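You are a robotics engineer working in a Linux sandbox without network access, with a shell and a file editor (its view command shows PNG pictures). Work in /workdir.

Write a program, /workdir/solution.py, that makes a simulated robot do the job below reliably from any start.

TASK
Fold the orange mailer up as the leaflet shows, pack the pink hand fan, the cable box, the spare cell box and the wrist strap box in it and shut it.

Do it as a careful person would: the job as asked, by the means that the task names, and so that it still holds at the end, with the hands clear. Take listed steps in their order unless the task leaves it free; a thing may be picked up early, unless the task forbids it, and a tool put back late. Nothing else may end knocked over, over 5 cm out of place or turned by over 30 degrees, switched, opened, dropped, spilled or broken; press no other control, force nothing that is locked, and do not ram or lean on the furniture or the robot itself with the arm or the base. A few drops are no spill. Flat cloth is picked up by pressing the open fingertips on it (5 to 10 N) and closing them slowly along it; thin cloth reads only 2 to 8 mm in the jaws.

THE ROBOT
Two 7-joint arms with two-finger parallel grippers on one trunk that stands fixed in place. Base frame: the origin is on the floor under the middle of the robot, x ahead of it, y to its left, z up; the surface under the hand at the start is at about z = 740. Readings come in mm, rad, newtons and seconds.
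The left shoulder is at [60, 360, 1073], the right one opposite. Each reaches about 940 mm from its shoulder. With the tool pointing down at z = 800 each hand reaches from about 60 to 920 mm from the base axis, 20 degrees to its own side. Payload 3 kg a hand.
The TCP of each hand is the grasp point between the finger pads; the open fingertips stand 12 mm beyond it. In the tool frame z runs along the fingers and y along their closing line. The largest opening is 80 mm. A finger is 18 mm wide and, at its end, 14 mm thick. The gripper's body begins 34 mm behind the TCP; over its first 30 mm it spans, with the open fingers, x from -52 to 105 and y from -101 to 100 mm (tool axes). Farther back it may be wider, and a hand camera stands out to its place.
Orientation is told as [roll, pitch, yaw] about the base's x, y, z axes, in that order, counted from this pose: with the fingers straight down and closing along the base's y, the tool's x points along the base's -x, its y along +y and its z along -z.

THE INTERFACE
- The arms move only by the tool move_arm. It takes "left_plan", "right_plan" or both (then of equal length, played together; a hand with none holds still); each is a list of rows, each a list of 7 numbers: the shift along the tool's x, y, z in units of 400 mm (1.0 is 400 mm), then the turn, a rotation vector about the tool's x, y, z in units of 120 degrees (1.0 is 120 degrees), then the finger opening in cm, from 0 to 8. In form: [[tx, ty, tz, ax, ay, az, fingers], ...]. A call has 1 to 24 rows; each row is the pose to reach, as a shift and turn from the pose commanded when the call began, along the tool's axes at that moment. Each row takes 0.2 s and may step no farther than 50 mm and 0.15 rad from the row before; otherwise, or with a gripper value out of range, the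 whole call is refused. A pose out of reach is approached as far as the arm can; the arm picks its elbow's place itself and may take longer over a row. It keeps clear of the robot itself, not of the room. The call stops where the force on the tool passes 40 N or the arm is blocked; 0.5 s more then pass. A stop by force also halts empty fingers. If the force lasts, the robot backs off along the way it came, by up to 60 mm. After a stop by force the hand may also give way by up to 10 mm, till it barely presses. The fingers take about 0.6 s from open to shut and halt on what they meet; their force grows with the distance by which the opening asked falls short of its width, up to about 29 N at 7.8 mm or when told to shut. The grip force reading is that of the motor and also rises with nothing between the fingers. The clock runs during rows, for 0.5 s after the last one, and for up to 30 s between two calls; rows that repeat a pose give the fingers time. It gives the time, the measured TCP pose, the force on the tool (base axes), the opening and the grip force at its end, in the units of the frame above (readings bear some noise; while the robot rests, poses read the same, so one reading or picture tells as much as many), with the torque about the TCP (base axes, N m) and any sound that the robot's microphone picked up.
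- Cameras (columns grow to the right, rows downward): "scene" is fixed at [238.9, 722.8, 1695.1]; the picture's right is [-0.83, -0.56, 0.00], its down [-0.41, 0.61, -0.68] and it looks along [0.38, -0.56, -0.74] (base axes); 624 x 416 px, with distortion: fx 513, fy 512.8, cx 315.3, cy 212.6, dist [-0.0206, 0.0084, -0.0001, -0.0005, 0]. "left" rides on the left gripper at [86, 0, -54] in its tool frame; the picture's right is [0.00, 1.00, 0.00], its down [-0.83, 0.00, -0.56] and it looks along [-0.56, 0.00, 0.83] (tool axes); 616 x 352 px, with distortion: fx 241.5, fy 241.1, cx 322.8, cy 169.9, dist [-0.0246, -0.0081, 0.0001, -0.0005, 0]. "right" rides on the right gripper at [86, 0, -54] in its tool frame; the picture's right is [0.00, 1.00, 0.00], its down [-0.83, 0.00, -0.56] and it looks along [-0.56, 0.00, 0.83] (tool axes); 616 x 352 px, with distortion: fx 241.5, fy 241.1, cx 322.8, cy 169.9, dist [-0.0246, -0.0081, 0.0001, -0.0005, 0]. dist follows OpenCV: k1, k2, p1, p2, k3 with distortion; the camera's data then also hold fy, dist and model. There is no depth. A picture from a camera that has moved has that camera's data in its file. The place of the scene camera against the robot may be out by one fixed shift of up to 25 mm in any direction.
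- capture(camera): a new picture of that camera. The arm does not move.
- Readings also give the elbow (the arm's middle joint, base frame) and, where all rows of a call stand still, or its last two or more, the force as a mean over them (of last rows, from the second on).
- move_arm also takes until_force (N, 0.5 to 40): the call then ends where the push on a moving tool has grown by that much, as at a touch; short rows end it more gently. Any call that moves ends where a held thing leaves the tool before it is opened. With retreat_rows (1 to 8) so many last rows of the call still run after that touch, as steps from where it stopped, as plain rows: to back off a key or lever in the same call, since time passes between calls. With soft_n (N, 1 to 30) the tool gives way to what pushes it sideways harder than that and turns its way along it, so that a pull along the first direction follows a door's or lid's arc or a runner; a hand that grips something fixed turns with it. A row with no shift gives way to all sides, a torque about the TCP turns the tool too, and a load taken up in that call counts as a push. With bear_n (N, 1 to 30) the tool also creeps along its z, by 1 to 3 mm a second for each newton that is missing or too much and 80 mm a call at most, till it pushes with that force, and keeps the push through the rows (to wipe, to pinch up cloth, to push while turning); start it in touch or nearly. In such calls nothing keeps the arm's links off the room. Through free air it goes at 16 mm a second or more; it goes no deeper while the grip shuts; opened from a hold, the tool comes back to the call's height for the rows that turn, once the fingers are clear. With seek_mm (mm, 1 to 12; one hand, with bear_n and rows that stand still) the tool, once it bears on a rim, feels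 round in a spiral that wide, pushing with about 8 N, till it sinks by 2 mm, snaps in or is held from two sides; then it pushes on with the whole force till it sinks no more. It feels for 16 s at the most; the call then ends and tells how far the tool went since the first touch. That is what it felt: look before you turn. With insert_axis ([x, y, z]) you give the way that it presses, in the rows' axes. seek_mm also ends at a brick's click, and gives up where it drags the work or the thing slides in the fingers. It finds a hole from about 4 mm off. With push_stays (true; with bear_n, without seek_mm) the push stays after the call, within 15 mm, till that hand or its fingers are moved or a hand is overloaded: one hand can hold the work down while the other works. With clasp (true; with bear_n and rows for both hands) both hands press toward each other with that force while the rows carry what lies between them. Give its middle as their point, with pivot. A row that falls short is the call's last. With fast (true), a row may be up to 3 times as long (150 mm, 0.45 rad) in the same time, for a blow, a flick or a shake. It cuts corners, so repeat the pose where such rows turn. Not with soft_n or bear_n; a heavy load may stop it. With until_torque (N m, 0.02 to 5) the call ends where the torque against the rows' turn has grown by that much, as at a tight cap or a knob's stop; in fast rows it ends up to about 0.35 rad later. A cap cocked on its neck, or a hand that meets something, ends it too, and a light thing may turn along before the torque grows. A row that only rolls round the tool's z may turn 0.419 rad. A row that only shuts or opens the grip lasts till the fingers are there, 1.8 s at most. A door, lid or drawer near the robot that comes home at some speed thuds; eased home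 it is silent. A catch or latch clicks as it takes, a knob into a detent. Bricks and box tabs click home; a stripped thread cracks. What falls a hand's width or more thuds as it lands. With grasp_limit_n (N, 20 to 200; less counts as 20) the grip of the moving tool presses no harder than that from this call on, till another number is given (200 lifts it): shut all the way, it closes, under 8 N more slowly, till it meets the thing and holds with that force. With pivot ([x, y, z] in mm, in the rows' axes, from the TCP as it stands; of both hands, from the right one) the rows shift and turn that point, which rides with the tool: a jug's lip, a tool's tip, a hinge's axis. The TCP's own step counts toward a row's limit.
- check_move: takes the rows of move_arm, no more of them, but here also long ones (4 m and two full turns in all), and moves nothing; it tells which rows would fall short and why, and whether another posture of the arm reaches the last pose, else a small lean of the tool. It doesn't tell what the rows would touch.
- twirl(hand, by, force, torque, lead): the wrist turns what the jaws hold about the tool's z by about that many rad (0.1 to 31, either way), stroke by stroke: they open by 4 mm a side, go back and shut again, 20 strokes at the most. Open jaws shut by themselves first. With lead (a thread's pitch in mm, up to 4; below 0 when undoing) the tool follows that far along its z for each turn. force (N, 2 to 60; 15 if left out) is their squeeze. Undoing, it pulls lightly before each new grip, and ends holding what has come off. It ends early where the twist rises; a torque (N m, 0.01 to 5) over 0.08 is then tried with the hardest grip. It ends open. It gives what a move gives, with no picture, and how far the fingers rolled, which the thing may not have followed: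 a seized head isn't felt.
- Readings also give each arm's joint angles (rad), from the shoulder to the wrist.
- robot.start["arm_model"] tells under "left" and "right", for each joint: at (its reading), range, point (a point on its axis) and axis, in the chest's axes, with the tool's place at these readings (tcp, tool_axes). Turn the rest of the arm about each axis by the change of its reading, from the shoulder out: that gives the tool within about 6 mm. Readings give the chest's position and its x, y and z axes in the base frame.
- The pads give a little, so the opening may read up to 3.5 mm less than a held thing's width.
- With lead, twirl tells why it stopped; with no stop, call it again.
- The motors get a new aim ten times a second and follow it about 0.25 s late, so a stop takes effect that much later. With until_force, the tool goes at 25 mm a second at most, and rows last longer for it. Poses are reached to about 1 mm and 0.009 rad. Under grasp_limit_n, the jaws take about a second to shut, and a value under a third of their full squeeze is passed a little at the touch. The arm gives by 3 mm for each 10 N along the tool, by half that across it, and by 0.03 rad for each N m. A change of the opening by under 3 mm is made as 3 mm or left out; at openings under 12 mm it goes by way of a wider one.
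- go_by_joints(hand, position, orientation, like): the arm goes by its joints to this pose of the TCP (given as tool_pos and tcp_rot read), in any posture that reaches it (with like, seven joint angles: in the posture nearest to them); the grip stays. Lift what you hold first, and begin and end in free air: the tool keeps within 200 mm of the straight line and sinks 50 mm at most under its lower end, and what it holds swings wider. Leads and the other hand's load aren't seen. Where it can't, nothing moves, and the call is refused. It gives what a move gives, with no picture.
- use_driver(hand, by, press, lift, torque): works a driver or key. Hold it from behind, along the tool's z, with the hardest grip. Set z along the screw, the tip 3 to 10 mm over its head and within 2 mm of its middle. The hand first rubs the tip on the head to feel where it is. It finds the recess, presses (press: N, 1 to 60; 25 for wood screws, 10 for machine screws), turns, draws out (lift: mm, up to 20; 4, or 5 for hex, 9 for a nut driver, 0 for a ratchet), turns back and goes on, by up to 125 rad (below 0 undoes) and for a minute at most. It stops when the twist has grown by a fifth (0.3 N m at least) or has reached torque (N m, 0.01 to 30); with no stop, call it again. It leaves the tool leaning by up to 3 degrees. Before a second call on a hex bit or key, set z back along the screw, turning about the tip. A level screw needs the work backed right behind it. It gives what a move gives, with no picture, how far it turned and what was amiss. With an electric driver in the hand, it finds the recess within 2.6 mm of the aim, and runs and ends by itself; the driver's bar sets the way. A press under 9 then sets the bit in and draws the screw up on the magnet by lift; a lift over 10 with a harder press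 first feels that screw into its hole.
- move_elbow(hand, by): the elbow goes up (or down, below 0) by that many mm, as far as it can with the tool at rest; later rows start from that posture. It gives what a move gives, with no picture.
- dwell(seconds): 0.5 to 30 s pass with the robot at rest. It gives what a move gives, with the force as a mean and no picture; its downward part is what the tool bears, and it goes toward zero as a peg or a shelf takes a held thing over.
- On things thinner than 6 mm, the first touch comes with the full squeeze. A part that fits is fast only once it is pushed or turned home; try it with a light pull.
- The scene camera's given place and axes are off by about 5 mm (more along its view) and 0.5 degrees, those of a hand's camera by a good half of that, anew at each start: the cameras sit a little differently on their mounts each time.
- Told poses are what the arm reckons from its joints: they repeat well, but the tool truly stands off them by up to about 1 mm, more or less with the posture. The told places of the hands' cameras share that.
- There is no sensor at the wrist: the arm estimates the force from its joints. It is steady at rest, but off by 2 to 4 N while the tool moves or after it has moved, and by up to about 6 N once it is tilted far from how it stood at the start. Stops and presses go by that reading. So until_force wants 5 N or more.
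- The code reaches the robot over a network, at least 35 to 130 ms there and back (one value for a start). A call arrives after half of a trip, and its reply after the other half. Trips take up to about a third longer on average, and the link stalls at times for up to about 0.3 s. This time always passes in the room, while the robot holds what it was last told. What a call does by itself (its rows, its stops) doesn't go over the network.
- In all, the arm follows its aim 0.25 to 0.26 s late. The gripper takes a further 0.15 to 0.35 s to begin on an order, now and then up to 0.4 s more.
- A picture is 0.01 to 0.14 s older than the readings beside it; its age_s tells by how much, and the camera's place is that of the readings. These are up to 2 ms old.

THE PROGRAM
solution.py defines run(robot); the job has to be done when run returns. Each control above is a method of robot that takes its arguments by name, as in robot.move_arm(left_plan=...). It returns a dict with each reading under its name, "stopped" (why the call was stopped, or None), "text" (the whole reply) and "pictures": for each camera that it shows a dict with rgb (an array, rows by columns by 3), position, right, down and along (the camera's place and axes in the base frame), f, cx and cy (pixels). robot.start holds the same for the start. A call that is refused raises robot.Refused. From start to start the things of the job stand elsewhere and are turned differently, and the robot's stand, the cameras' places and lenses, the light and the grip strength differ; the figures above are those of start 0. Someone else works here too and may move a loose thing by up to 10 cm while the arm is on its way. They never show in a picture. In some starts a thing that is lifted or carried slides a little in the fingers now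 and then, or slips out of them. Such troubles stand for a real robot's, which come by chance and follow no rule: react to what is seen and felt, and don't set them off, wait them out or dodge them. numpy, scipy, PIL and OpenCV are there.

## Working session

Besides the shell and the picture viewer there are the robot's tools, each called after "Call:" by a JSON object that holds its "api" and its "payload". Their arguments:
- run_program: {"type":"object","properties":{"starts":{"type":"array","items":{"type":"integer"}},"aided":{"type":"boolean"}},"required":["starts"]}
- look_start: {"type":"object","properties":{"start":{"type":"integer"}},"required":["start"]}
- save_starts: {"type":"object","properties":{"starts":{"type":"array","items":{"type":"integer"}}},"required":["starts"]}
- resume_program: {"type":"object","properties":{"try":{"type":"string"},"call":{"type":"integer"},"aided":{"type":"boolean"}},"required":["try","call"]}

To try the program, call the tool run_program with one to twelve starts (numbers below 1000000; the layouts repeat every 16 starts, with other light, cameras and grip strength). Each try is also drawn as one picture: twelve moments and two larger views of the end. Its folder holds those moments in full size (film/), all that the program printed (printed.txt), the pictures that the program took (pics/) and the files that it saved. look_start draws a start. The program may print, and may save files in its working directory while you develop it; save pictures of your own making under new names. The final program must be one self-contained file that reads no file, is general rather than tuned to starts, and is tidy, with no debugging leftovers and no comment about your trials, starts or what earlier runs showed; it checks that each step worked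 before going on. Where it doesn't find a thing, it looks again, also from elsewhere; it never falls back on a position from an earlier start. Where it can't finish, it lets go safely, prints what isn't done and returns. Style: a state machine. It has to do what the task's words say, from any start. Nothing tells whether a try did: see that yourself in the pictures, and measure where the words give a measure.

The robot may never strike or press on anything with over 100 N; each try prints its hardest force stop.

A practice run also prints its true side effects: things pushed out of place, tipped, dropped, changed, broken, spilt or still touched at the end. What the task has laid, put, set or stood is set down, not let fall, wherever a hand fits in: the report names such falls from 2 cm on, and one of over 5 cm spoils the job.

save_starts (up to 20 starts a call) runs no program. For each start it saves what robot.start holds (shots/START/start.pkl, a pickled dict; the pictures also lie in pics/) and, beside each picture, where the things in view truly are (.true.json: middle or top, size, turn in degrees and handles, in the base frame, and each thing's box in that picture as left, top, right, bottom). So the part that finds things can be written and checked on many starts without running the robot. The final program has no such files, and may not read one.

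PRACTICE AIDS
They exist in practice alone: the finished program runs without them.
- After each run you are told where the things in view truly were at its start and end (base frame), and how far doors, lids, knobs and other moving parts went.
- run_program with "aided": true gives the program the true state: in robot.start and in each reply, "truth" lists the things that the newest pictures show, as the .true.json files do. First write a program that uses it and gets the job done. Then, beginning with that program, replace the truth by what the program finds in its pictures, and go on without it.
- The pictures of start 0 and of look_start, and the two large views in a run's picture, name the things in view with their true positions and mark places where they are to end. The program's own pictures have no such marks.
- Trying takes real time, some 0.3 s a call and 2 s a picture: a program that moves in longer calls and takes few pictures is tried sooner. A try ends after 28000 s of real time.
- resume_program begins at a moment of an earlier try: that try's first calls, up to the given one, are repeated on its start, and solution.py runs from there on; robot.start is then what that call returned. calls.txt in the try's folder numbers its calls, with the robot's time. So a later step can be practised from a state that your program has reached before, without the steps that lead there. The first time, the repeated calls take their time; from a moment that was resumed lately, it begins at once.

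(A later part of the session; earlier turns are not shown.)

```bash
cd /workdir/dev; cat plan.py pack.py job.py
```

```text
from itertools import chain, islice, product
from scene import *
# ---------------------------------------------------------------- planning
# A zone is a list of boxes, in the mailer's frame, that the card or the hands will pass through.

MARGIN = 12.0
MIDDLE = vec(0, 59, 0)                       # the blank's centre of mass, and the centre of its turns


def space(half_width, y0, y1, underside=0):
    return vec(-half_width, min(y0, y1), underside), vec(half_width, max(y0, y1), 1000)


STATION_ZONE = [space(100, 0, 350), space(175, -145, 272), space(262, -165, 185), space(310, -50, 50),
                space(335, -105, 105, 45), space(410, -25, 25, 40), space(430, -105, 175, 90), space(110, 0, 385, 90)]


def clearance(boxes, points):
    """How far each point stays from the nearest box; below 0 inside one."""
    low, high = np.moveaxis(np.array(boxes), 1, 0)
    return np.maximum(low - points[:, None], points[:, None] - high).max(2).min(1)


def hand_parts(gap):
    """Boxes in the tool frame around fingers, body, socket and camera, and the room above them."""
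    return [((-9, -gap / 2 - 15, -40), (9, gap / 2 + 15, TIP)), ((-31, -101, -300), (31, 101, -34)),
            ((-52, -18, -300), (0, 18, -45)), ((0, -16, -300), (105, 16, -47))]


def card_zone(mailer):
    return [(low, vec(*high[:2], 1000)) for low, high in mailer.bounds()]


def flap_zone(mailer, flap):
    def beyond(distance):
        return flap.crease - flap.inward[1] * (flap.length + distance)

    return card_zone(mailer) + [space(60, 0, beyond(32)), space(120, 0, beyond(75), 45), space(45, 0, beyond(135), 40)]


def slide_zone(mailer, flap):
    return card_zone(mailer) + [space(130, flap.crease - 105, flap.crease + 105, 80)]


class Planner:
    """Chooses where the mailer is worked on, how it gets there and where goods wait."""

    def __init__(self, scene):
        self.scene, self.mailer, self.ground = scene, scene.mailer, scene.ground
        self.clouds = {name: good.cloud() for name, good in scene.goods.items()}

    def in_the_way(self, zone, frames):
        return [name for name, cloud in self.clouds.items()
                if any(clearance(zone, frame.local(cloud)).min() < MARGIN for frame in frames)]

    def hindrance(self, zone, frames):
        """A cost in mm of travel for goods to clear away, and for nearing other things or the table's edge."""
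        room = np.array([min(clearance(zone, frame.local(self.ground.obstacles)).min(initial=99) - 25,
                             frame.point(MIDDLE)[0] - self.ground.edge - 55) for frame in frames])
        return 60 * len(self.in_the_way(zone, frames)) - 20 * np.minimum(room, 0).sum()

    def station(self):
        """The place, square to the robot, where the box is erected, packed and shut."""
        frames = [Frame(x, y, -90, 1 if y <= 0 else -1) for x in range(440, 541, 10) for y in range(-90, 61, 10)]
        frames = [f for f in frames if spare_reach(f.worker, tuck_grip(f, 0, 97)) > 5]
        return min(frames, key=lambda f: abs(f.x - 505) + abs(f.y) / 2 + 10 * max(0, self.ground.edge + 85 - f.x)
                   + self.hindrance(STATION_ZONE, [f]))

    def can_fold(self, flap, frame, spare):
        pin = flap.pinned(frame)
        return (frame.side * frame.direction(flap.inward)[1] > -0.2 and pin.p[0] > self.ground.edge + 20 + spare
                and all(comfortable(frame.worker, flap.raked(frame, a), spare) for a in (30, 10, flap.overbend))
                and comfortable(frame.helper, pin, spare))

    def place_to_fold(self, flap, station):
        """A place where this flap can be raised, not far off the way to the station."""
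        ends = self.mailer.frame(), station

        def travel(frame):
            return sum(np.hypot(np.linalg.norm(frame.point(MIDDLE) - end.point(MIDDLE)), 3 * wrap(frame.yaw - end.yaw))
                       for end in ends)

        frames = [Frame(x, y, yaw, side) for x in range(380, 641, 20) for y in range(-200, 161, 30)
                  for yaw in range(-180, 180, 12) for side in SIDES]
        workable = islice((f for f in sorted(frames, key=travel) if self.can_fold(flap, f, 35)), 120)
        zone = flap_zone(self.mailer, flap)
        return sorted(workable, key=lambda f: travel(f) + self.hindrance(zone, [f]))

    def route(self, handles, goals):
        """The handle, the side of its hand's camera and the frames on the way to the first goal that can be had."""
        start = self.mailer.frame()
        for goal in goals:
            spin, shift = wrap(goal.yaw - start.yaw), goal.point(MIDDLE) - start.point(MIDDLE)
            routes = []
            for detour in product((0, -40, 40, -80, 80), repeat=2):
                frames = []
                for t in np.linspace(0, 1, 9):
                    middle = start.point(MIDDLE) + t * shift + sind(180 * t) * vec(*detour, 0)
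                    frames.append(Frame(*(middle - turn(UP, start.yaw + t * spin) @ MIDDLE)[:2], start.yaw + t * spin))
                routes += [(np.hypot(*detour) + self.hindrance(slide_zone(self.mailer, flap), frames), flap, frames)
                           for flap in handles]
            for _, flap, frames in sorted(routes, key=lambda route: route[0]):
                own_side = -1 if frames[4].point((0, flap.crease, 0))[1] > 0 else 1
                for side, camera in product((own_side, -own_side), SIDES):
                    mirrored = [frame.on(side) for frame in frames]
                    if all(comfortable(f.worker, flap.handle(f, camera, 86), 8) for f in mirrored):
                        return flap, camera, mirrored
        raise StepFailed("the mailer can't be brought into reach")

    def crowding(self, pose, points, room):
        """By how much a hand at this pose would come nearer to the points than it should."""
        return max(0, room - clearance(hand_parts(pose.gap), (points - pose.p) @ pose.R).min(initial=room))

    def grip(self, name, place=None):
        """The best way to take one of the goods, as (hand, grip, pose); grips fit for packing come first."""
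        good, choices = place or self.scene.goods[name], []
        others = np.vstack([self.mailer.cloud(), *(cloud for other, cloud in self.clouds.items() if other != name)])
        hand = HANDS[int(good["y"] < self.mailer["y"])]
        for grip, play, lean in product(good.grips(), (28, 12), (0, 12, -12, 24, -24)):
            pose = good.frame().pose(grip.tips, leaning(grip.camera, lean), grip.camera, min(80, grip.width + play))
            if comfortable(hand, pose, 0) and not self.crowding(pose, others, 3):
                grip = grip._replace(packs=grip.packs and not lean)
                rank = self.crowding(pose, self.ground.obstacles, 3), not grip.packs, abs(lean), -play, pose.R[0, 0]
                choices.append((rank, hand, grip, pose))
        return min(choices, key=lambda choice: choice[0], default=(None,) * 4)[1:]

    def parking(self, name, hand, pose, claims):
        """The nearest place for one of the goods outside all claims, each a zone with its frames,
        and the pose there of the hand that holds it."""
        good, card = self.scene.goods[name], self.mailer.bounds()
        others = [(other.bounds(), other.frame()) for other in self.scene.goods.values() if other is not good]

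        def held(place):
            return Pose(place.frame().point(good.frame().local(pose.p)), turn(UP, place["yaw"] - good["yaw"]) @ pose.R, pose.gap)

        def is_free(place):
            if not comfortable(hand, held(place), 10):
                return False
            cloud = place.frame().point(good.frame().local(self.clouds[name]))
            on_the_way = np.vstack([t * cloud + (1 - t) * self.clouds[name] for t in (0.4, 0.7)])
            return (self.ground.is_free(cloud, 30)
                    and all(clearance(zone, frame.local(cloud)).min() > 2 * MARGIN for zone, frames in claims for frame in frames)
                    and all(clearance(bounds, frame.local(cloud)).min() > 3 * MARGIN for bounds, frame in others)
                    and clearance(card, self.mailer.frame().local(on_the_way)).min() > MARGIN
                    and not self.crowding(held(place), self.ground.obstacles, MARGIN))

        def is_handy(place):
            taker, grip, taking = self.grip(name, place)
            return (grip and grip.packs and comfortable(taker, taking, 30)
                    and not self.crowding(taking, self.ground.obstacles, MARGIN))

        moves = product(range(-320, 321, 16), range(-320, 321, 16), range(-75, 76, 25))
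        places = (good.moved(move).but({"yaw": good["yaw"] + move[2]}) for move in sorted(moves, key=np.linalg.norm))
        free = list(islice(filter(is_free, places), 200))
        for place in chain(filter(is_handy, free), free):
            return place, held(place)
        raise StepFailed(f"there is no free spot for the {name}")
from plan import *
# ---------------------------------------------------------------- packing
# The gripper is as wide as the box, so it leans to bring its fingertips down to the floor.

SLOTS = {"spare cell box": (-66, -21, 21.5), "cable box": (-13, -24, 11), "wrist strap box": (47, -29, -16)}


def take(scene, name, packing):
    """Grip one of the goods, looking at it on the way down. Returns the hand, the grip and its pose."""
    arms, lift, looks = scene.arms, 90, 0
    while True:
        hand, grip, pose = Planner(scene).grip(name)
        if not grip or packing and not grip.packs:
            raise StepFailed(f"the hand can't get at the {name}")
        if not lift:
            break
        if looks == 0:
            arms.go(hand, pose.at_height(200))
        if lift > 50:
            arms.go(hand, arms.aim[hand].at_height(pose.p[2] - TABLE_Z + lift))
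        arms.go(hand, [pose.moved(lift * UP)] * 3, step=25)
        before, looks = scene.goods.pop(name), looks + 1
        found = find_good([scene.view(hand)], GOODS[name], lambda p: np.linalg.norm(p - pose.p) < 170, whole=False)
        if not found or looks > 6:
            raise StepFailed(f"the {name} is no longer there")
        scene.goods[name] = found
        still = np.linalg.norm(found.frame().origin - before.frame().origin) < 8
        lift = 90 if not still else 36 if lift > 50 else 0
    arms.go(hand, pose.moved(32 * UP))
    arms.go(hand, pose, until_force=8)
    arms.jaws(hand, grip.squeeze)
    if not arms.holds(hand) or abs(arms.gap(hand) - grip.width) > 4:
        raise StepFailed(f"the {name} is not in the jaws")
    arms.trails[hand] = [arms.aim[hand]]
    return hand, grip, arms.aim[hand]


def let_go(arms, hand, grip):
    arms.trails.clear()
    arms.jaws(hand, grip.width + 6)
    arms.go(hand, arms.aim[hand].moved(-24 * arms.aim[hand].R[:, 2]), step=6)
    arms.go(hand, arms.aim[hand].at_height(135), step=20)


def park(scene, name, claims):
    """Set one of the goods down where it is out of the way."""
    arms = scene.arms
    hand, grip, pose = take(scene, name, packing=False)
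    place, there = Planner(scene).parking(name, hand, pose, claims)
    del scene.goods[name]
    arms.go(hand, [pose.moved(40 * UP), there.moved(40 * UP), there.moved(12 * UP)], step=18)
    arms.go(hand, there.moved(UP), step=3)
    let_go(arms, hand, grip)
    scene.goods[name] = place


def carry_to(arms, hand, frame, pose):
    """Take the load round the upright lid and in over a side wall."""
    side = 1 if hand == "right" else -1
    lifted = arms.aim[hand].at_height(pose.p[2] - TABLE_Z)
    way = [upright(frame, (330 * side, y, pose.p[2] - TABLE_Z - 7), frame.axes.T @ pose.R[:, 0], pose.gap)
           for y in (frame.local(lifted.p)[1], -50)]
    arms.go(hand, [lifted, *way, pose], step=25)


def pack_fan(scene, name):
    arms = scene.arms
    hand, grip, _ = take(scene, name, packing=True)
    frame = scene.mailer.frame(1 if hand == "left" else -1)
    del scene.goods[name]

    def over_box(y, z, gap=0):
        Q = turn(OUT, 12) @ turn(REAR, 8)
        return frame.pose((-15, y, z), Q @ -UP, Q @ -OUT, gap)

    carry_to(arms, hand, frame.on(1), over_box(-42, 135))
    arms.go(hand, [over_box(-23, 125), over_box(-22, 90)], step=10)
    arms.go(hand, over_box(-22, 48), step=4)
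    arms.trails.clear()
    arms.jaws(hand, 26)
    arms.wait(0.5)
    arms.go(hand, over_box(-22, 70, 26), step=5)
    arms.go(hand, [over_box(-30, 100, 26), over_box(-60, 130, 26)])
    return hand


def push_fan_back(scene, fan):
    """Slide the fan against the back wall, which leaves the front of the box to the cartons."""
    arms = scene.arms
    frame = scene.mailer.frame(1 if cosd(fan["yaw"] - scene.mailer["yaw"]) > 0 else -1)
    way = [upright(frame, p, gap=50) for p in ((290, -50, 150), (-15, -52, 120))]
    arms.go(frame.worker, way)
    arms.go(frame.worker, upright(frame, (-15, -52, 36), gap=50), step=9)
    arms.go(frame.worker, upright(frame, (-15, 12, 36), gap=50), step=6)
    arms.go(frame.worker, [upright(frame, p, gap=50) for p in ((-15, 0, 36), (-15, -10, 130))], step=20)
    return frame.worker


def pack_carton(scene, name):
    arms, frame = scene.arms, scene.mailer.frame()
    hand, grip, _ = take(scene, name, packing=True)
    x, y, roll = SLOTS[name]
    del scene.goods[name]

    def over_slot(z):
        return frame.pose((x, y, z), leaning(-OUT, roll), -REAR, grip.squeeze)

    floor = CARD + 1.5 + grip.tips[2] * cosd(roll) + grip.width / 2 * abs(sind(roll))
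    carry_to(arms, hand, frame, over_slot(floor + 95))
    arms.go(hand, over_slot(floor + 25), step=12)
    arms.go(hand, over_slot(floor), step=4)
    let_go(arms, hand, grip)
    return hand


def look_inside(scene, hand):
    """Take stock of the open box."""
    frame = scene.mailer.frame(1 if hand == "right" else -1)
    scene.arms.go(hand, Pose(frame.point((0, -50, 150)), scene.arms.aim[hand].R, 80))
    views = scene.views_from({hand: upright(frame, (15, -50, 140), OUT)})
    scene.packed = {}
    for name in GOODS.keys() - scene.goods.keys():
        found = find_good(views, GOODS[name].but({"z": CARD}), lambda p: (np.abs(frame.local(p)[:2]) < (105, 68)).all(),
                          whole=False, least=0.4)
        if found:
            scene.packed[name] = found
    scene.arms.go(hand, upright(frame, (270, -50, 200), OUT))
from contextlib import suppress
from collections import Counter
from functools import partial
from pack import *
# ---------------------------------------------------------------- the state machine


class Job:
    """Each state is a method that returns the next one. After every piece of hand work
    comes `check`, which looks at the mailer, and `choose`, which goes by what was seen."""

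    TRIES = 6

    def __init__(self, robot):
        self.arms = Arms(robot)
        self.scene = Scene(self.arms)
        self.station = None
        self.expected, self.tries = {}, Counter()

    def run(self, state):
        while state:
            try:
                state = state()
            except (StepFailed, self.arms.robot.Refused) as trouble:
                print("Backing off:", trouble)
                state = self.recover

    def attempt(self, state, subject, *details):
        self.tries[state, subject] += 1
        return partial(state, subject, *details) if self.tries[state, subject] <= self.TRIES else self.give_up

    def with_room(self, zone, frames, *work):
        """That piece of work, or first the clearing away of goods that lie in its zone."""
        for name in Planner(self.scene).in_the_way(zone, frames):
            return self.attempt(self.clear_away, name, [(zone, frames)])
        return self.attempt(*work)

    def survey(self):
        self.scene.survey()
        self.station = Planner(self.scene).station()
        return self.check

    def check(self):
        self.scene.track(self.expected)
        self.expected = {}
        for hand, pose in self.scene.rest_poses().items():
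            self.arms.unwind(hand, pose)
        return self.choose

    def choose(self):
        scene, mailer = self.scene, self.scene.mailer
        if GOODS.keys() - scene.goods.keys() - scene.packed.keys():
            return self.attempt(self.search_goods, len(scene.packed))
        planner = Planner(scene)
        flat = [flap for flap in FLAPS if mailer[flap.name] < flap.enough and mailer["back"] < 35]
        for spare, flap, side in product((12, -12, -30) if len(flat) == 2 else (12,), flat, SIDES):
            if planner.can_fold(flap, mailer.frame(side), spare):
                return self.with_room(flap_zone(mailer, flap), [mailer.frame()], self.raise_flap, flap, side)
        astray = np.linalg.norm(mailer.frame().point(250 * REAR) - self.station.point(250 * REAR))
        if flat or astray > (15 if mailer["back"] < 35 else 50) or abs(wrap(mailer["yaw"] - self.station.yaw)) > 9:
            goals = planner.place_to_fold(flat[0], self.station) if flat else [self.station]
            handles = [flap for flap in FLAPS if flap not in flat] if mailer["back"] < 35 else FLAPS[:1]
            flap, camera, frames = planner.route(handles, goals)
            return self.with_room(slide_zone(mailer, flap), frames, self.move_mailer, flap, camera, frames)
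        ears = [side for side in SIDES if min(mailer["front ear", side], mailer["back ear", side]) < 55]
        if mailer["back"] < 77 and len(ears) == 2:
            return self.with_room(STATION_ZONE, [self.station], self.raise_back, self.station.side)
        for side in ears:
            return self.attempt(self.turn_ears, side)
        for side in set(SIDES) - scene.latched:
            return self.attempt(self.lock_side, side)
        for name, good in scene.packed.items():
            if isinstance(good, Fan) and len(scene.packed) == 1 and mailer.frame().local(good.frame().origin)[1] < 20:
                return self.attempt(self.stow_fan, name)
        grips = {name: planner.grip(name)[1] for name in GOODS if name in scene.goods}
        for name, grip in grips.items():
            if grip:
                return self.attempt(self.pack, name) if grip.packs else self.attempt(self.clear_away, name, [])
        if grips:
            return self.give_up
        if mailer["lid"] > 83:
            return None
        for side in SIDES:
            if mailer["wing", side] < 68 and mailer["lid"] < 20:
                return self.attempt(self.turn_wing, side)
        return self.attempt(self.shut, self.station.side)

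    def search_goods(self, _):
        scene = self.scene
        if len(scene.latched) == 2:
            self.arms.go("right", upright(scene.mailer.frame(), (270, -50, 200), OUT))
            look_inside(scene, "right")
        scene.find_goods(scene.wide_views(), GOODS.keys() - scene.packed.keys())
        return self.check

    def clear_away(self, name, claims):
        park(self.scene, name, claims + [(STATION_ZONE, [self.station]), (card_zone(self.scene.mailer), [self.scene.mailer.frame()])])
        return self.check

    def raise_flap(self, flap, side):
        self.expected = {flap.name: flap.enough + 10}
        flap.fold(self.scene, self.scene.mailer.frame(side))
        return self.check

    def move_mailer(self, flap, camera, frames):
        slide(self.scene, flap, camera, frames)
        return self.check

    def raise_back(self, side):
        self.expected = {"back": 85, "lid": 1, "tuck": 3}
        fold_back_wall(self.scene, self.scene.mailer.frame(side))
        return self.check

    def turn_ears(self, side):
        fold_ears(self.scene, self.scene.mailer.frame(side))
        self.expected = {("back ear", side): 79, ("front ear", side): 79}
        return self.check

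    def lock_side(self, side):
        self.expected = {(name, side): 90 for name in SIDE_WALL}
        if fold_side(self.scene, self.scene.mailer.frame(side)):
            self.scene.latched.add(side)
        return self.check

    def pack(self, name):
        put_in = pack_fan if isinstance(GOODS[name], Fan) else pack_carton
        look_inside(self.scene, put_in(self.scene, name))
        return self.check

    def stow_fan(self, name):
        look_inside(self.scene, push_fan_back(self.scene, self.scene.packed[name]))
        return self.check

    def turn_wing(self, side):
        self.expected = {("wing", side): 82}
        fold_wing(self.scene, self.scene.mailer.frame(side))
        return self.check

    def shut(self, side):
        self.expected = {"lid": 90, "tuck": 90, ("wing", 1): 90, ("wing", -1): 90}
        shut_lid(self.scene, self.scene.mailer.frame(side))
        return self.check

    def recover(self):
        self.tries[self.recover] += 1
        if self.tries[self.recover] > 6 * self.TRIES:
            return self.give_up
        self.arms.back_off()
        return self.check if self.scene.mailer else self.survey

    def give_up(self):
        scene, undone = self.scene, []
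        if len(scene.latched) < 2:
            undone.append("the mailer is not folded up")
        undone += [f"the {name} is not packed" for name in GOODS if name not in scene.packed]
        print("Not done:", ", ".join(undone + ["the mailer is not shut"]))
        with suppress(StepFailed, self.arms.robot.Refused):
            self.arms.back_off()


def run(robot):
    job = Job(robot)
    job.run(job.survey)
```

```bash
cd /workdir/dev; cat wrap.py dbg.py shots.py st.py s l ed.py t8.py; ls /workdir /workdir/runs 2>/dev/null | head -100
```

```text
"debug wrapper: logs calls and truth, saves views and job states"
import sys,time,json
sys.path.insert(0,'/workdir/dev')
import job as J, scene as S, motion
from dbg import *
from shots import true_mailer,fine_mailer,NAMES,TN
from functools import partial
OPT=dict(fix=False,stop=None,resume=None,maxrec=4)
def nm(k): return short(TN[k])
class DScene(S.Scene):
    def view(s,hand):
        spy=s.arms.robot; r=spy.capture(camera=hand); p=dict(r['pictures'][hand]); s.fresh=getattr(s,'fresh',set())|{t['name'] for t in r.get('truth') or []}; t=s.arms.pose(hand)
        pickle.dump(dict({k:v for k,v in p.items() if k!='rgb'},png=cv2.imencode('.png',p['rgb'])[1],cam=hand,T=dict(spy.T),fresh={t['name'] for t in r.get('truth') or []},tool=(t.p,t.R,t.gap),mount=s.mounts[hand].copy(),tag=sys._getframe(1).f_code.co_name if 'views_from' not in (sys._getframe(1).f_code.co_name,sys._getframe(2).f_code.co_name) else '',state=spy.state,
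            mailer=dict(s.mailer or {}),expected=getattr(s,'exp',None)),open(f'view{spy.n:03d}.pkl','wb'))
        return S.View(p,t,s.mounts[hand])
    def track(s,expected):
        s.exp=dict(expected); s.fresh=set(); spy=s.arms.robot
        vf=s.views_from; keep=[]; s.views_from=lambda p:keep.append(vf(p)) or keep[-1]
        try: super().track(expected)
        finally: s.exp=None; del s.views_from
        m=s.mailer; o=f"  seen {m['x']:.0f},{m['y']:.0f},{m['yaw']:.0f} agree {S.agreement(keep[-1],m,30):.2f} "
        if 'orange mailer' in spy.T:
            t=true_mailer(spy.T); t.update({k:np.nan for k in TN if 'orange mailer '+TN[k] not in s.fresh}); e=[m['x']-t['x'],m['y']-t['y'],wrap(m['yaw']-t['yaw'])]
            o+='err %.1f,%.1f,%.1f '%tuple(e)+' '.join(f"{nm(k)}={m[k]:.0f}/{t[k]:.0f}" for k in TN if k in expected or abs(m[k]-t[k])>12)
            if OPT['fix']:
                if np.hypot(*e[:2])>3.5 or abs(e[2])>1.5: m.update({k:t[k] for k in S.PLACE}); o+=' FIXPOSE'
                for k in TN:
                    if (m[k] or k in expected) and abs(m[k]-t[k])>14: m[k]=t[k]; o+=' FIX'+nm(k)
        else: o+=' '.join(f"{nm(k)}={m[k]:.0f}" for k in expected)
        for n,g in s.packed.items(): o+=f" {n[:4]}{np.round(m.frame().local(g.frame().origin)[:2]).astype(int).tolist()}" if 'pack' in spy.state or 'stow' in spy.state else ''
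        print(o,file=spy.f,flush=True)
import pack
_c=pack.carry_to
def carry_to(arms,hand,frame,pose):
    _c(arms,hand,frame,pose); DJob.me.scene.view(hand)
pack.carry_to=carry_to
import cv2
class DJob(J.Job):
    def __init__(s,robot):
        super().__init__(robot); s.scene=DScene(s.arms); DJob.me=s
    def run(s,state):
        spy=s.arms.robot; rec=0
        while state:
            name=getattr(state,'func',state).__name__; a=getattr(state,'args',())
            label=name+(f"({getattr(a[0],'name',a[0])})" if a else '')
            if name=='choose':
                sc=s.scene; pickle.dump(dict(scene={k:v for k,v in vars(sc).items() if k!='arms'},job={k:v for k,v in vars(s).items() if k not in('arms','scene','tries')},aim=s.arms.aim),open(f'state{spy.n:03d}.pkl','wb'))
            elif name!='check': print(f"## {spy.n} {label} t={s.arms.reading['clock']:.0f}",file=spy.f,flush=True)
            if name not in('check','choose'): spy.state=label
            if OPT['stop'] and label.startswith(OPT['stop']): return
            try: state=state()
            except (StepFailed,spy.Refused) as e:
                print(f'## FAIL {label}: {e}',file=spy.f,flush=True); print('FAIL',label,str(e)[:70]); state=s.recover; rec+=1
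                if rec>OPT['maxrec']: return
        print('## end',spy.n,file=spy.f,flush=True)
def run(robot):
    spy=Spy(robot); spy.Refused=robot.Refused; spy.state=''; job=DJob(spy)
    if OPT['resume']:
        tr,n=OPT['resume']; d=pickle.load(open(f'/workdir/runs/{tr}/state{n:03d}.pkl','rb')); spy.n=n
        vars(job.scene).update(d['scene']); vars(job).update(d['job']); job.arms.aim=d['aim']
        return job.run(job.choose)
    job.run(job.survey)
import numpy as np
from motion import *
import shape
SH={'left ':'L','right ':'R','outer wall':'out','inner wall':'in','wall top':'top','front ear':'fe','back ear':'be','front wall':'F','back wall':'B','lid wing':'w','tuck flap':'tuck','orange mailer ':''}
def short(n):
    for a,b in SH.items(): n=n.replace(a,b)
    return n
LIM=[[-2.86,2.86],[-1.73,1.73],[-2.86,2.86],[0.105,3.037],[-2.86,2.86],[-0.576,3.124],[-3.648,2.077]]
STD=('clock','left_','right_','chest','left joints allow','right joints allow','stops so far')
class Spy:
    """wraps robot: logs each call to log.txt, keeps truth"""
    def __init__(s,robot):
        s.r=robot; s.start=robot.start; s.T={}; s.A={}; s.n=0; s.f=open('log.txt','w'); s.tag=''; s.M=None; s.lastM=''; s.warn=''; s.quiet=False; s.last=robot.start; s.note(robot.start,'start',HANDS)
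    def note(s,r,name,hands):
        ch=[]
        for t in r.get('truth') or []:
            s.T[t['name']]=t
            if 'now' in t:
                k=short(t['name'])
                if abs(t['now']-s.A.get(k,0))>0.9: ch.append(f"{k}={t['now']:.0f}"); s.A[k]=t['now']
        o=f"{s.n} {s.tag} "; s.tag=''
        m=s.T.get('orange mailer')
        if m: s.M=Frame(*m['centre'][:2],m['yaw'])
        if name=='capture':
            if ch: print(o+'cap '+' '.join(ch),file=s.f,flush=True)
            return
        M=s.M or Frame(0,0,0)
        for h in hands:
            o+=f"{h[0]}{np.round(M.local(r[h+'_tool_pos']),1).tolist()}F{np.round(r[h+'_contact_force']@M.axes).astype(int).tolist()}g{r[h+'_grip_width']:.0f} "
        if m:
            ms=f"M{[int(v) for v in m['centre']]}{m['yaw']:.0f}t{m['tilt']} ".replace('742]','741]')
            if ms!=s.lastM: o+=ms; s.lastM=ms
        o+=' '.join(sorted(ch))+s.warn; s.warn=''
        for h in hands:
            for i,q in enumerate(r[h+'_joint angles']):
                lo,hi=LIM[i]
                if min(q-lo,hi-q)<0.12 or (i==2 and abs(q)>1.2): o+=f' {h[0]}J{i+1}={q:.2f}'
        o+=' '.join(' !'+l[:150] for l in r['text'].split('\n') if l and not l.startswith(STD))
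        print(o.replace(', ',','),file=s.f,flush=True)
    def __getattr__(s,name):
        def call(**kw):
            if name=='move_arm': s.clear(kw)
            r=getattr(s.r,name)(**kw); s.n+=1
            if 'left_tool_pos' in r: s.last=r
            if name!='check_move': s.note(r,name,[h for h in HANDS if h+'_plan' in kw or kw.get('hand')==h] or HANDS)
            return r
        return call
    def frame(s):
        m=s.T['orange mailer']; return Frame(*m['centre'][:2],m['yaw'])
    def clear(s,kw):
        n=len(kw.get('left_plan') or kw.get('right_plan')); best=(1e9,''); low=(1e9,''); sp=1e9
        for i in sorted(set(list(range(0,n,2))+[n-1])):
            P={}
            for h in HANDS:
                R=Rotation.from_euler('xyz',s.last[h+'_tcp_rot']).as_matrix()@TOOL_DOWN; p=np.array(s.last[h+'_tool_pos']); g=s.last[h+'_grip_width']
                if h+'_plan' in kw:
                    w=np.array(kw[h+'_plan'][i]); p=p+R@w[:3]*400; R=R@Rotation.from_rotvec(w[3:6]*np.radians(120)).as_matrix(); g=w[6]*10
                    low=min(low,shape.lowest(Pose(p,R,g))); sp=min(sp,spare_reach(h,Pose(p,R,g)))
                P[h]=Pose(p,R,g)
            best=min(best,shape.between(P['left'],P['right']))
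        if best[0]<15: s.warn+=f' HH{best[0]:.0f}:{best[1]}'
        if low[0]<12: s.warn+=f' LOW{low[0]:.0f}:{low[1]}'
        if sp<25: s.warn+=f' REACH{sp:.0f}'
import pickle,os
class DArms(Arms):
    """keeps the aims per call so that a try can be resumed at any moment"""
    def __init__(s,spy,tr=None,call=0):
        super().__init__(spy); s.base=call; s.hist={}
        f=f'/workdir/runs/{tr}/aims.pkl'
        if tr and os.path.exists(f):
            s.hist={k:v for k,v in pickle.load(open(f,'rb')).items() if k<=call}
            if s.hist: s.aim={h:Pose(*v) for h,v in s.hist[max(s.hist)].items()}
    def _play(s,rows,options):
        r=super()._play(rows,options)
        s.hist[s.base+s.robot.n]={h:(a.p,a.R,a.gap) for h,a in s.aim.items()}
        pickle.dump(s.hist,open('aims.pkl','wb'))
        return r
import pickle,glob,cv2,numpy as np
def shots(run):
    A=pickle.load(open(f'/workdir/runs/{run}/aims.pkl','rb')); out=[]
    for f in sorted(glob.glob(f'/workdir/runs/{run}/shot*.pkl')):
        p=pickle.load(open(f,'rb')); p['n']=int(f[-7:-4]); p['aim']=A[max(k for k in A if k<=p['n'])]; out.append(p)
    return out
def sheet(ims,cols,sc=1,out='/workdir/v/m.png'):
    ims=[cv2.resize(i,None,fx=sc,fy=sc,interpolation=cv2.INTER_AREA) for i in ims]
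    while len(ims)%cols: ims.append(ims[0]*0)
    cv2.imwrite(out,np.vstack([np.hstack(ims[k:k+cols]) for k in range(0,len(ims),cols)])[...,::-1])
from sight import *
NAMES={'hand fan':'pink hand fan'}
TN={'front':'front wall','back':'back wall','lid':'lid','tuck':'tuck flap'}
for s,w in ((1,'right'),(-1,'left')):
    TN.update({('front ear',s):w+' front ear',('back ear',s):w+' back ear',('wing',s):w+' lid wing',('outer',s):w+' outer wall',('rim',s):w+' wall top',('inner',s):w+' inner wall'})
def true_mailer(T):
    m=T['orange mailer']; M=Mailer({n:0.0 for n in PANELS},colour='orange',x=m['centre'][0],y=m['centre'][1],yaw=m['yaw'])
    for k,n in TN.items():
        if 'orange mailer '+n in T: M[k]=T['orange mailer '+n]['now']
    return M
def fine_mailer(T):
    "pose from all flat panel centres"
    M=true_mailer(T); loc={'front':(0,-106.5),'back':(0,106.5),'lid':(0,211.35)}
    for s in SIDES: loc.update({('outer',s):(s*150.8,0),('rim',s):(s*191.7,0),('inner',s):(s*232.2,0)})
    A=[(0,0)];B=[T['orange mailer']['centre'][:2]]
    for k,v in loc.items():
        if 'orange mailer '+TN[k] in T: A.append(v); B.append(T['orange mailer '+TN[k]]['centre'][:2])
    A=np.array(A)@[1,1j]; B=np.array(B)@[1,1j]; r=((B-B.mean())*np.conj(A-A.mean())).sum(); r/=abs(r); t=B.mean()-r*A.mean()
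    return M.but(dict(x=t.real,y=t.imag,yaw=np.degrees(np.angle(r))))
def view(p,mounts):
    h=p['cam']; return View(p,Pose(*p['aim'][h]),mounts[h])
def overlay(v,things):
    im=np.ascontiguousarray((v.rgb*(0.5+0.5*v.seen[...,None])).astype(np.uint8))
    for t in things:
        if t is None: continue
        for px in map(v.project,t.solids()): cv2.polylines(im,[np.round(px[hull(px)]*8).astype(np.int32)],True,(255,255,0),1,cv2.LINE_AA,3)
    return im
def views(run,pred=lambda p:True):
    out=[]
    for f in sorted(glob.glob(f'/workdir/runs/{run}/view*.pkl')):
        p=pickle.load(open(f,'rb')); p['n']=int(f.split('view')[-1][:-4]); p['run']=f.split('/')[-2]
        if pred(p): p['rgb']=cv2.imdecode(p['png'],1); p['v']=View(p,Pose(*p['tool']),p['mount']); p['M']=Mailer(p['mailer']); out.append(p)
    return out
from shots import *
from job import *
class FA: pass
def job_at(run,n=None):
    f=sorted(glob.glob(f'/workdir/runs/{run}/state*.pkl'))[0] if n is None else f'/workdir/runs/{run}/state{n:03d}.pkl'
    d=pickle.load(open(f,'rb')); j=Job.__new__(Job); j.scene=Scene(FA()); vars(j.scene).update(d['scene']); vars(j).update(d['job']); j.tries=Counter(); return j
def px(P): return np.round(np.c_[(700-P[:,1])/3.5,(1100-P[:,0])/3.5]).astype(np.int32)
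def poly(im,t,c):
    for S in t.solids(): q=px(S); cv2.polylines(im,[q[hull(q)]],True,c,1)
def plot(sc):
    im=np.zeros((270,400,3),np.uint8); q=px(sc.ground.obstacles); q=q[(q>=0).all(1)&(q[:,0]<400)&(q[:,1]<270)]; im[q[:,1],q[:,0]]=255; im[int((1100-sc.ground.edge)/3.5),max(0,int((700-sc.ground.span[1])/3.5)):int((700-sc.ground.span[0])/3.5)]=128
    poly(im,sc.mailer,(120,60,0))
    for g in sc.goods.values(): poly(im,g,(255,0,255))
    return im
#!/bin/bash
# state summary of the runs of the last call (or of run prefix $1); only notable looks are shown
cd /workdir; n=${1:-$(ls runs|tail -1|cut -c1-3)}; for d in runs/${n}*; do echo "== $d"; python - $d <<'P'
import sys,re
o=''
for l in open(sys.argv[1]+'/log.txt'):
    if l.startswith('## '): o+=' | '+re.sub(r' t=\d+','',l[3:].strip()).replace('raise_flap','flap').replace('move_mailer','mv').replace('turn_','').replace('lock_side','lock').replace('hand fan','fan').replace('spare cell box','cell').replace('cable box','cable').replace('wrist strap box','strap').replace('clear_away','park')[:95]
    elif l.startswith('  seen'):
        e=re.search(r'err (\S+)',l)
        if e and max(abs(float(v)) for v in e.group(1).split(','))>2.2: o+=' ERR'+e.group(1)
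        for k,a,b in re.findall(r'(\w+)=(-?\d+)/(-?\d+)',l):
            if abs(int(a)-int(b))>10 or k in('Rw','Lw') and int(b)<85 or k=='lid' and int(a)>20: o+=f' {k}={a}/{b}'
        e=re.search(r'agree (\S+)',l)
        if e and float(e.group(1))<0.93: o+=' A'+e.group(1)
print(o)
P
done
#!/bin/bash
# show the log of the last run
cd /workdir; d=$(ls -d runs/*|tail -1); echo $d; tail -n ${1:-200} $d/log.txt
def sub(f,a,b):
    f='/workdir/dev/'+f; s=open(f).read(); assert s.count(a)==1,(f,a,s.count(a)); open(f,'w').write(s.replace(a,b))
from shots import *
import sys
for run in ('062_start25','062_start26','062_start32','062_start33'):
    P=views(run,lambda p:('pack' in p['state'] or 'stow' in p['state']) and abs(p['tool'][0][2]-740-152)<2 and p['tool'][2]>78)
    for p in P:
        fr=p['M'].frame(); o=f"{run[-2:]} {p['n']}"
        for name in GOODS:
            g=find_good([p['v']],GOODS[name].but({'z':CARD}),lambda q:(np.abs(fr.local(q)[:2])<(105,68)).all(),whole=False,least=0.2)
            t=p['T'][NAMES.get(name,name)]; inside=(np.abs(fr.local(t['centre'])[:2])<(105,68)).all()
            if g: o+=f" {name[:5]} {agreement([p['v']],g):.2f} e({g['x']-t['centre'][0]:.0f},{g['y']-t['centre'][1]:.0f},{wrap(g['yaw']-t['yaw'],g.period):.0f})"+('' if inside else 'FALSE')
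            elif inside: o+=f' {name[:5]} MISS'
        print(o)
/workdir:
dev
pics
runs
shots
solution.py
start0
v

/workdir/runs:
002_start0
003_start1
004_start1
005_start1
006_start1
007_start1
008_start1
009_start1
010_start1
011_start10
012_start1
013_start10
014_start1
015_start1
016_start1
017_start1
018_start1
019_start1
020_start1
021_start1
022_start1
023_start1
024_start1
025_start1
026_start1
027_start1
028_start1
029_start1
030_start1
031_start1
032_start1
033_start1
034_start1
035_start1
036_start1
037_start1
038_start1
039_start1
040_start1
041_start1
042_start1
043_start1
044_start1
045_start1
046_start1
047_start1
048_start1
049_start1
050_start0
051_start1
052_start1
053_start1
054_start16
054_start17
054_start18
054_start19
054_start20
054_start21
054_start22
054_start23
055_start20
056_start22
057_start24
058_start24
059_start24
060_start24
061_start24
062_start25
062_start26
062_start32
062_start33
063_start25
064_start27
064_start28
064_start29
064_start30
064_start31
064_start36
065_start34
065_start35
065_start37
065_start38
065_start39
065_start40
065_start43
065_start46
065_start47
065_start52
```

```bash
cd /workdir; dev/s 065; ls shots; cat dev/shape.py dev/kin.py
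```

```text
== runs/065_start34
 | 0 survey | 12 park(fan) | 29 flap(front) | 46 mv(front) | 57 flap(tuck) | 73 mv(front) | 84 raise_back(-1) Rbe=0/-15 Lbe=0/-15 A0.92 | 107 ears(1) Lbe=0/-15 | 131 ears(-1) | FAIL ears(-1): row 15 was out of reach | 140 recover Lbe=0/31 | 149 ears(-1) | 173 lock(1) | 214 lock(-1) | 262 pack(fan) | 287 stow_fan(fan) | 298 pack(cell) | 322 pack(cable) | 347 pack(strap) A0.92 | 371 wing(1) | 384 wing(-1) | 397 shut(-1) | end 426
== runs/065_start35
 | 0 survey | 12 flap(front) | 31 mv(front) | 42 flap(tuck) | 59 mv(front) | 70 park(fan) | 87 park(cable) | 104 raise_back(1) | 127 ears(1) | 152 ears(-1) | 177 lock(1) | 220 lock(-1) | 264 pack(fan) | 289 stow_fan(fan) | 300 pack(cell) | 324 pack(cable) | 348 pack(strap) | FAIL pack(strap): stopped in row 12 (right hand): the held thing left the tool; the commanded p | 358 recover | 366 search_goods(3) | 383 pack(strap) | 407 wing(1) | 420 wing(-1) | 433 shut(1) | end 462
== runs/065_start37
 | 0 survey | 12 flap(tuck) | 29 park(cable) | 46 mv(tuck) | 57 flap(front) | 75 park(fan) | 92 mv(front) | 103 raise_back(1) | 126 ears(1) | 151 ears(-1) | 176 lock(1) Lbe=91/78 | 217 lock(-1) | 260 pack(fan) | 285 stow_fan(fan) | 296 pack(cell) | FAIL pack(cell): stopped in row 12 (right hand): the held thing left the tool; the commanded po | 306 recover | 314 search_goods(1) | 331 pack(cell) | FAIL pack(cell): the hand can't get at the cell | 337 recover | 345 park(cell) | 362 pack(cell) A0.92 | 387 pack(cable) A0.90 | 411 pack(strap) A0.90 | 435 wing(1) A0.92 | 448 wing(-1) | 461 shut(1) | FAIL shut(1): stopped in row 4 (left hand): the force on the tool passed its limit at 40 N (the | 468 recover A0.92 | 476 shut(1) | end 505
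== runs/065_start38
 | 0 survey | 12 flap(front) | 29 mv(front) | 40 flap(tuck) | 57 park(fan) | 74 mv(front) | 85 raise_back(1) ERR-0.4,2.3,0.2 | 108 ears(1) ERR-0.1,2.3,0.4 | 132 ears(-1) ERR-0.7,2.7,-0.3 | 156 ears(-1) | FAIL ears(-1): row 15 was out of reach | 165 recover ERR-1.1,2.4,-0.3 Lbe=15/30 | 174 ears(-1) | 198 lock(1) | 246 lock(-1) | 288 pack(fan) | 313 stow_fan(fan) | 324 pack(cell) | 348 pack(cable) | 372 pack(strap) A0.92 | 396 wing(1) A0.92 | 409 wing(-1) | 422 shut(1) | end 451
== runs/065_start39
 | 0 survey | 12 flap(front) | FAIL flap(front): stopped in row 8 (left hand): the force on the tool passed its limit at 40 N  | 18 recover | 26 flap(front) | 44 flap(tuck) | 60 mv(front) | 71 park(fan) | 88 raise_back(1) | 111 ears(1) | 136 ears(-1) Lbe=90/78 | 161 lock(1) | 201 lock(-1) | 245 pack(fan) | 270 stow_fan(fan) | 281 pack(cell) A0.92 | 305 pack(cable) A0.89 | 329 pack(strap) A0.88 | 353 wing(1) A0.92 | 366 wing(-1) | 379 shut(1) | end 408
== runs/065_start40
 | 0 survey | FAIL survey: no flat mailer is in sight | 9 recover | 14 survey | FAIL survey: no flat mailer is in sight | 23 recover | 28 survey | FAIL survey: row 12 was out of reach | 29 recover | 34 survey | FAIL survey: row 1 was out of reach | 35 recover | 40 survey | FAIL survey: row 1 was out of reach | 41 recover | 46 survey | FAIL survey: row 1 was out of reach
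== runs/065_start43
 | 0 survey | 12 flap(front) | 29 mv(front) | 40 flap(tuck) | 57 mv(front) | 68 park(fan) | 85 raise_back(1) Rbe=0/-12 Lbe=0/-12 | 108 ears(1) Lbe=0/-12 | 133 ears(-1) | 158 lock(1) | 197 lock(-1) | 240 pack(fan) | 265 stow_fan(fan) | 276 pack(cell) | 300 pack(cable) A0.92 | 324 pack(strap) A0.92 | 348 wing(1) | 361 wing(-1) | 374 shut(1) Rw=32/89 | end 403
== runs/065_start46
 | 0 survey | FAIL survey: no flat mailer is in sight | 9 recover | 14 survey | FAIL survey: row 13 was out of reach | 15 recover | 20 survey | FAIL survey: row 1 was out of reach | 21 recover | 26 survey | FAIL survey: row 1 was out of reach | 27 recover | 32 survey | FAIL survey: row 2 was out of reach | 33 recover | 38 survey | FAIL survey: row 2 was out of reach
== runs/065_start47
 | 0 survey | 12 flap(front) | 30 mv(front) | 41 flap(tuck) | 59 mv(front) | 71 park(fan) | 88 raise_back(1) Rbe=0/-19 Lbe=0/-19 A0.90 | 111 ears(1) Rbe=0/-14 Lbe=0/-19 A0.91 | 135 ears(1) tuck=20/6 Lbe=0/-19 A0.87 | 160 ears(-1) tuck=22/6 Lbe=83/7 A0.92 | 185 lock(1) tuck=26/5 Lbe=85/7 A0.87 | 224 lock(-1) tuck=39/5 Lbe=81/7 A0.88 | 283 lock(-1) | FAIL lock(-1): the edge slipped off the fingers | 296 recover tuck=49/5 Lbe=83/7 A0.87 | 304 lock(-1) | FAIL lock(-1): the edge slipped off the fingers | 318 recover tuck=50/5 Lbe=81/7 Ltop=73/16 Lin=73/2 A0.75 | 326 lock(-1) | FAIL lock(-1): the mailer has been moved | 328 recover tuck=49/5 Lbe=81/7 A0.88 | 336 lock(-1) | FAIL lock(-1): the edge slipped off the fingers | 350 recover tuck=49/5 Lbe=81/7 A0.88 | 358 lock(-1) | FAIL lock(-1): the edge slipped off the fingers | 372 recover tuck=49/5 Lbe=84/7 A0.88 | 381 give_up | end 386
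== runs/065_start52
 | 0 survey | 12 park(cell) | 29 flap(front) | 48 park(fan) | 65 flap(tuck) | 82 mv(tuck) | 95 raise_back(1) Rbe=0/-13 Lbe=0/-13 | 118 ears(1) Lbe=0/-13 | 143 ears(-1) | 168 lock(1) | 213 lock(-1) | 253 pack(fan) | 278 stow_fan(fan) | 289 pack(cell) | 313 pack(cable) | 337 pack(strap) | FAIL pack(strap): the strap is no longer there | 344 recover | 353 search_goods(3) | 370 pack(strap) | FAIL pack(strap): the strap is no longer there | 392 recover | 400 search_goods(3) | 417 pack(strap) | FAIL pack(strap): the strap is no longer there | 439 recover | 447 search_goods(3) | 464 pack(strap) | FAIL pack(strap): the strap is no longer there | 471 recover A0.92 | 479 search_goods(3) | 496 pack(strap) | FAIL pack(strap): the strap is no longer there | 512 recover | 520 search_goods(3) | 537 pack(strap) | FAIL pack(strap): the strap is no longer there
0
1
10
11
12
13
14
15
2
3
4
5
6
7
8
9
import numpy as np, itertools
# tool-frame boxes (lo,hi)
def parts(gap):
    g=gap/2
    return {'f+':((-9,g,-10),(9,g+16,12)),'f-':((-9,-g-16,-10),(9,-g,12)),'F+':((-10,g,-34),(10,g+26,-10)),'F-':((-10,-g-26,-34),(10,-g,-10)),
     'body':((-22,-101,-60),(22,101,-34)),'Body':((-31,-101,-105),(31,101,-60)),'block':((-52,-18,-85),(-30,18,-45)),'cam':((75,-16,-77),(105,16,-47)),'stalk':((30,-8,-85),(75,8,-60)),
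     'wrist':((-48,-48,-290),(48,48,-105)),'pilot':((-28,-100,-155),(28,100,-125))}
def pts(lo,hi):
    ax=[np.linspace(a,b,max(2,int((b-a)/14)+2)) for a,b in zip(lo,hi)]
    P=np.array(list(itertools.product(*ax))); on=((P==lo)|(P==hi)).sum(1)
    return P[on>=2]
_c={}
def cloud(gap):
    gap=int(round(gap/5)*5)
    if gap not in _c:
        L=[(n,pts(np.array(a,float),np.array(b,float))) for n,(a,b) in parts(gap).items()]
        _c[gap]=(np.vstack([p for _,p in L]),np.concatenate([[n]*len(p) for n,p in L]))
    return _c[gap]
def sdf(P,lo,hi):
    d=np.maximum(np.asarray(lo)-P,P-np.asarray(hi))
    return np.linalg.norm(np.maximum(d,0),axis=-1)+np.minimum(d.max(-1),0)
def between(a,b):
    best=(1e9,'')
    if np.linalg.norm(a.p-b.p)>450: return best
    for u,v,f in ((a,b,0),(b,a,1)):
        P,N=cloud(u.gap); Q=(P@u.R.T+u.p-v.p)@v.R
        for n,(lo,hi) in parts(v.gap).items():
            d=sdf(Q,lo,hi); i=d.argmin()
            if d[i]<best[0]: best=(d[i],f"{n}/{N[i]}" if f else f"{N[i]}/{n}")
    return best
def lowest(a):
    P,N=cloud(a.gap); z=(P@a.R.T+a.p)[:,2]-740; z[np.char.startswith(N,'f')|np.char.startswith(N,'F')]=1e3
    return z.min(),N[z.argmin()]
import numpy as np,pickle
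from scipy.spatial.transform import Rotation
from scipy.optimize import least_squares
S=pickle.load(open('/workdir/shots/1/start.pkl','rb'))
def fk(h,q,all=False):
    m=S['arm_model'][h]; R=np.eye(3); t=np.zeros(3); P=[]
    for p,ax,at,a in zip(np.array(m['point']),np.array(m['axis']),m['at'],q):
        P.append(R@p+t)
        Q=Rotation.from_rotvec(ax*(a-at)).as_matrix()
        t=t+R@(p-Q@p); R=R@Q
    c=np.array([0,0,1073.])
    out=R@np.array(m['tcp'])+t+c,R@np.array(m['tool_axes']).T
    return out+(np.array(P)+c,) if all else out
def ik(h,p,R,like,w=(0.01,0.001,1,0.001,0.01,0.001,0.001)):
    m=S['arm_model'][h]; lo,hi=np.array(m['range']).T
    def f(q):
        a,B=fk(h,q); return np.r_[(a-p),200*Rotation.from_matrix(B@R.T).as_rotvec(),(q-like)*np.array(w)]
    r=least_squares(f,np.clip(like,lo+.01,hi-.01),bounds=(lo,hi)); return r.x,np.linalg.norm(r.fun[:6])
```

```bash
cd /workdir; grep -n -A26 "## 131 ears" runs/065_start34/log.txt | cut -c1-260; echo; grep -A60 "## 88 raise_back" runs/065_start47/log.txt | cut -c1-200 | head -30
```

```text
## 88 raise_back(1) t=176
89  l[-185.8,2.6,40.3]F[-1,-1,-4]g60 
91  l[-185.8,2.6,23.6]F[0,0,-2]g60 
92  l[-186.1,2.1,17.1]F[3,4,19]g60 
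93  r[-12.3,274.0,115.4]F[0,-1,0]g80 
94  r[-12.5,274.1,40.5]F[1,-1,0]g80 
95  r[-11.9,274.3,41.1]F[2,0,2]g3 tuck=96
96  r[-15.1,-30.8,226.6]F[3,1,5]g3 lid=8 tuck=-29 !the left forearm leant on something,up to 12 N
97  r[-15.5,-57.8,206.7]F[4,0,5]g3 Lw=-6 tuck=-44
98  l[-186.3,2.0,17.1]F[3,4,20]g60 r[-15.6,-57.9,206.6]F[4,0,5]g3 
99  r[-9.1,154.9,237.9]F[-5,3,8]g3 M[457,-39,744]-88t1 Lout=-4 Ltop=3 Lw=1 lid=2 tuck=-0 !the left forearm leant on something,up to 16 N
100  r[-9.2,155.1,238.0]F[0,1,0]g50 M[457,-39,741]-88t0 Lout=-0 Ltop=0 lid=1
101  r[-6.3,153.9,232.0]F[-1,1,0]g50 
102  r[11.3,195.5,275.4]F[0,1,0]g50 
103  r[57.2,229.7,234.0]F[0,1,-1]g0 
104  r[45.3,-26.2,204.5]F[-1,3,-2]g78 Lw=-1 lid=6 tuck=6 !the left forearm leant on something,up to 6 N
105  r[50.5,64.5,46.6]F[4,12,14]g79 B=145 Lbe=-16 Rbe=-16 lid=-0
106  l[-186.0,2.7,16.9]F[0,0,21]g60 r[50.3,62.1,41.7]F[3,7,6]g79 M[456,-39,741]-88t0 B=150 Lbe=-38 Rbe=-38
107  r[54.9,168.1,257.4]F[0,0,0]g80 B=135 Lbe=-19 Lw=3
108  l[-272.8,6.3,128.3]F[-1,-1,-2]g60 r[254.8,43.3,312.1]F[0,1,2]g80 M[456,-38,741]-88t0 B=89 Lw=2 lid=1
109  l[-298.7,44.3,271.8]F[1,1,-2]g80 r[306.2,23.9,272.2]F[1,0,2]g80 Rbe=-19
  seen 456,-38,-88 agree 0.90 err 0.1,0.1,-0.5 B=82/nan lid=126/nan tuck=3/6 Rbe=0/-19 Lbe=0/-19
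## 111 turn_ears(1) t=240
112  l[-86.6,-67.7,116.0]F[0,-1,-2]g50 
114  l[-86.6,-68.5,57.4]F[-2,-2,-3]g50 
115  l[-86.5,-68.5,57.4]F[-1,-2,-3]g14 
116  l[-85.5,-68.1,46.8]F[2,0,-2]g14 
117  l[-85.6,-68.1,46.8]F[1,-1,-2]g3 B=88 F=90
118  l[-85.6,-68.4,46.8]F[2,-1,23]g3 
119  r[182.2,36.0,53.1]F[8,1,2]g80 M[463,-33,741]-85t0 Rbe=-11
```

```bash
cd /workdir; grep -h -o '!.*' runs/06[45]*/log.txt | sed -E 's/[0-9]+(\.[0-9]+)?/N/g' | cut -c1-140 | sort | uniq -c | sort -rn | head -30; grep -A12 "## 131 turn_ears" runs/065_start34/log.txt | cut -c1-300
```

```text
     19 !heard: click,click
      9 !stopped in row N (right hand): the held thing left the tool; the commanded pose is now the measured one
      8 !the left forearm leant on something,up to N N
      8 !left hand out of reach,approached as far as the arm can: row N (row N: joint N,N at its end (N is at the shoulder); short by N mm and N rad
      5 !stopped in row N (left hand): the force on the tool passed its limit at N N (the readings are from after the stop); the commanded pose is n
      3 !the right forearm leant on something,up to N N
      3 !stopped in row N (left hand): the held thing left the tool; the commanded pose is now the measured one
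      2 !left hand out of reach,approached as far as the arm can: row N (row N: the arm would meet the other arm; short by N mm and N rad)
      2 !heard: thud  !stopped in row N (right hand): the held thing left the tool; the commanded pose is now the measured one
      2 !heard: click,click  !stopped in row N (left hand): the held thing left the tool; the commanded pose is now the measured one
      1 !stopped in row N (right hand): the force on the tool passed its limit at N N (the readings are from after the stop); the commanded pose is 
      1 !left hand out of reach,approached as far as the arm can: row N (row N: joint N,N,N at its end (N is at the shoulder); short by N mm and N r
## 131 turn_ears(-1) t=272
132  r[85.4,-69.6,115.0]F[1,0,1]g50 
134  r[85.6,-69.2,57.3]F[0,1,2]g50 
135  r[85.6,-69.1,57.4]F[0,1,2]g14 
136  r[85.5,-69.2,46.5]F[0,1,1]g14 
137  r[85.6,-69.0,46.6]F[0,1,1]g3 F=90
138  r[85.6,-68.3,46.4]F[-2,1,25]g3 M[503,29,741]-91t0 
139  l[-171.8,53.7,53.3]F[-1,2,2]g80 Lbe=-14
140  l[-116.4,8.7,54.7]F[-3,2,0]g48 M[503,30,741]-91t0 Lbe=61 !left hand out of reach,approached as far as the arm can: row 15 (row 15: the arm would meet the other arm; short by 5.0 mm and 0.14 rad)
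## FAIL turn_ears(-1): row 15 was out of reach
## 140 recover t=290
141  l[-116.4,8.6,54.7]F[-3,1,0]g48 
142  l[-120.2,2.4,109.0]F[-1,1,0]g48 Lbe=31
```

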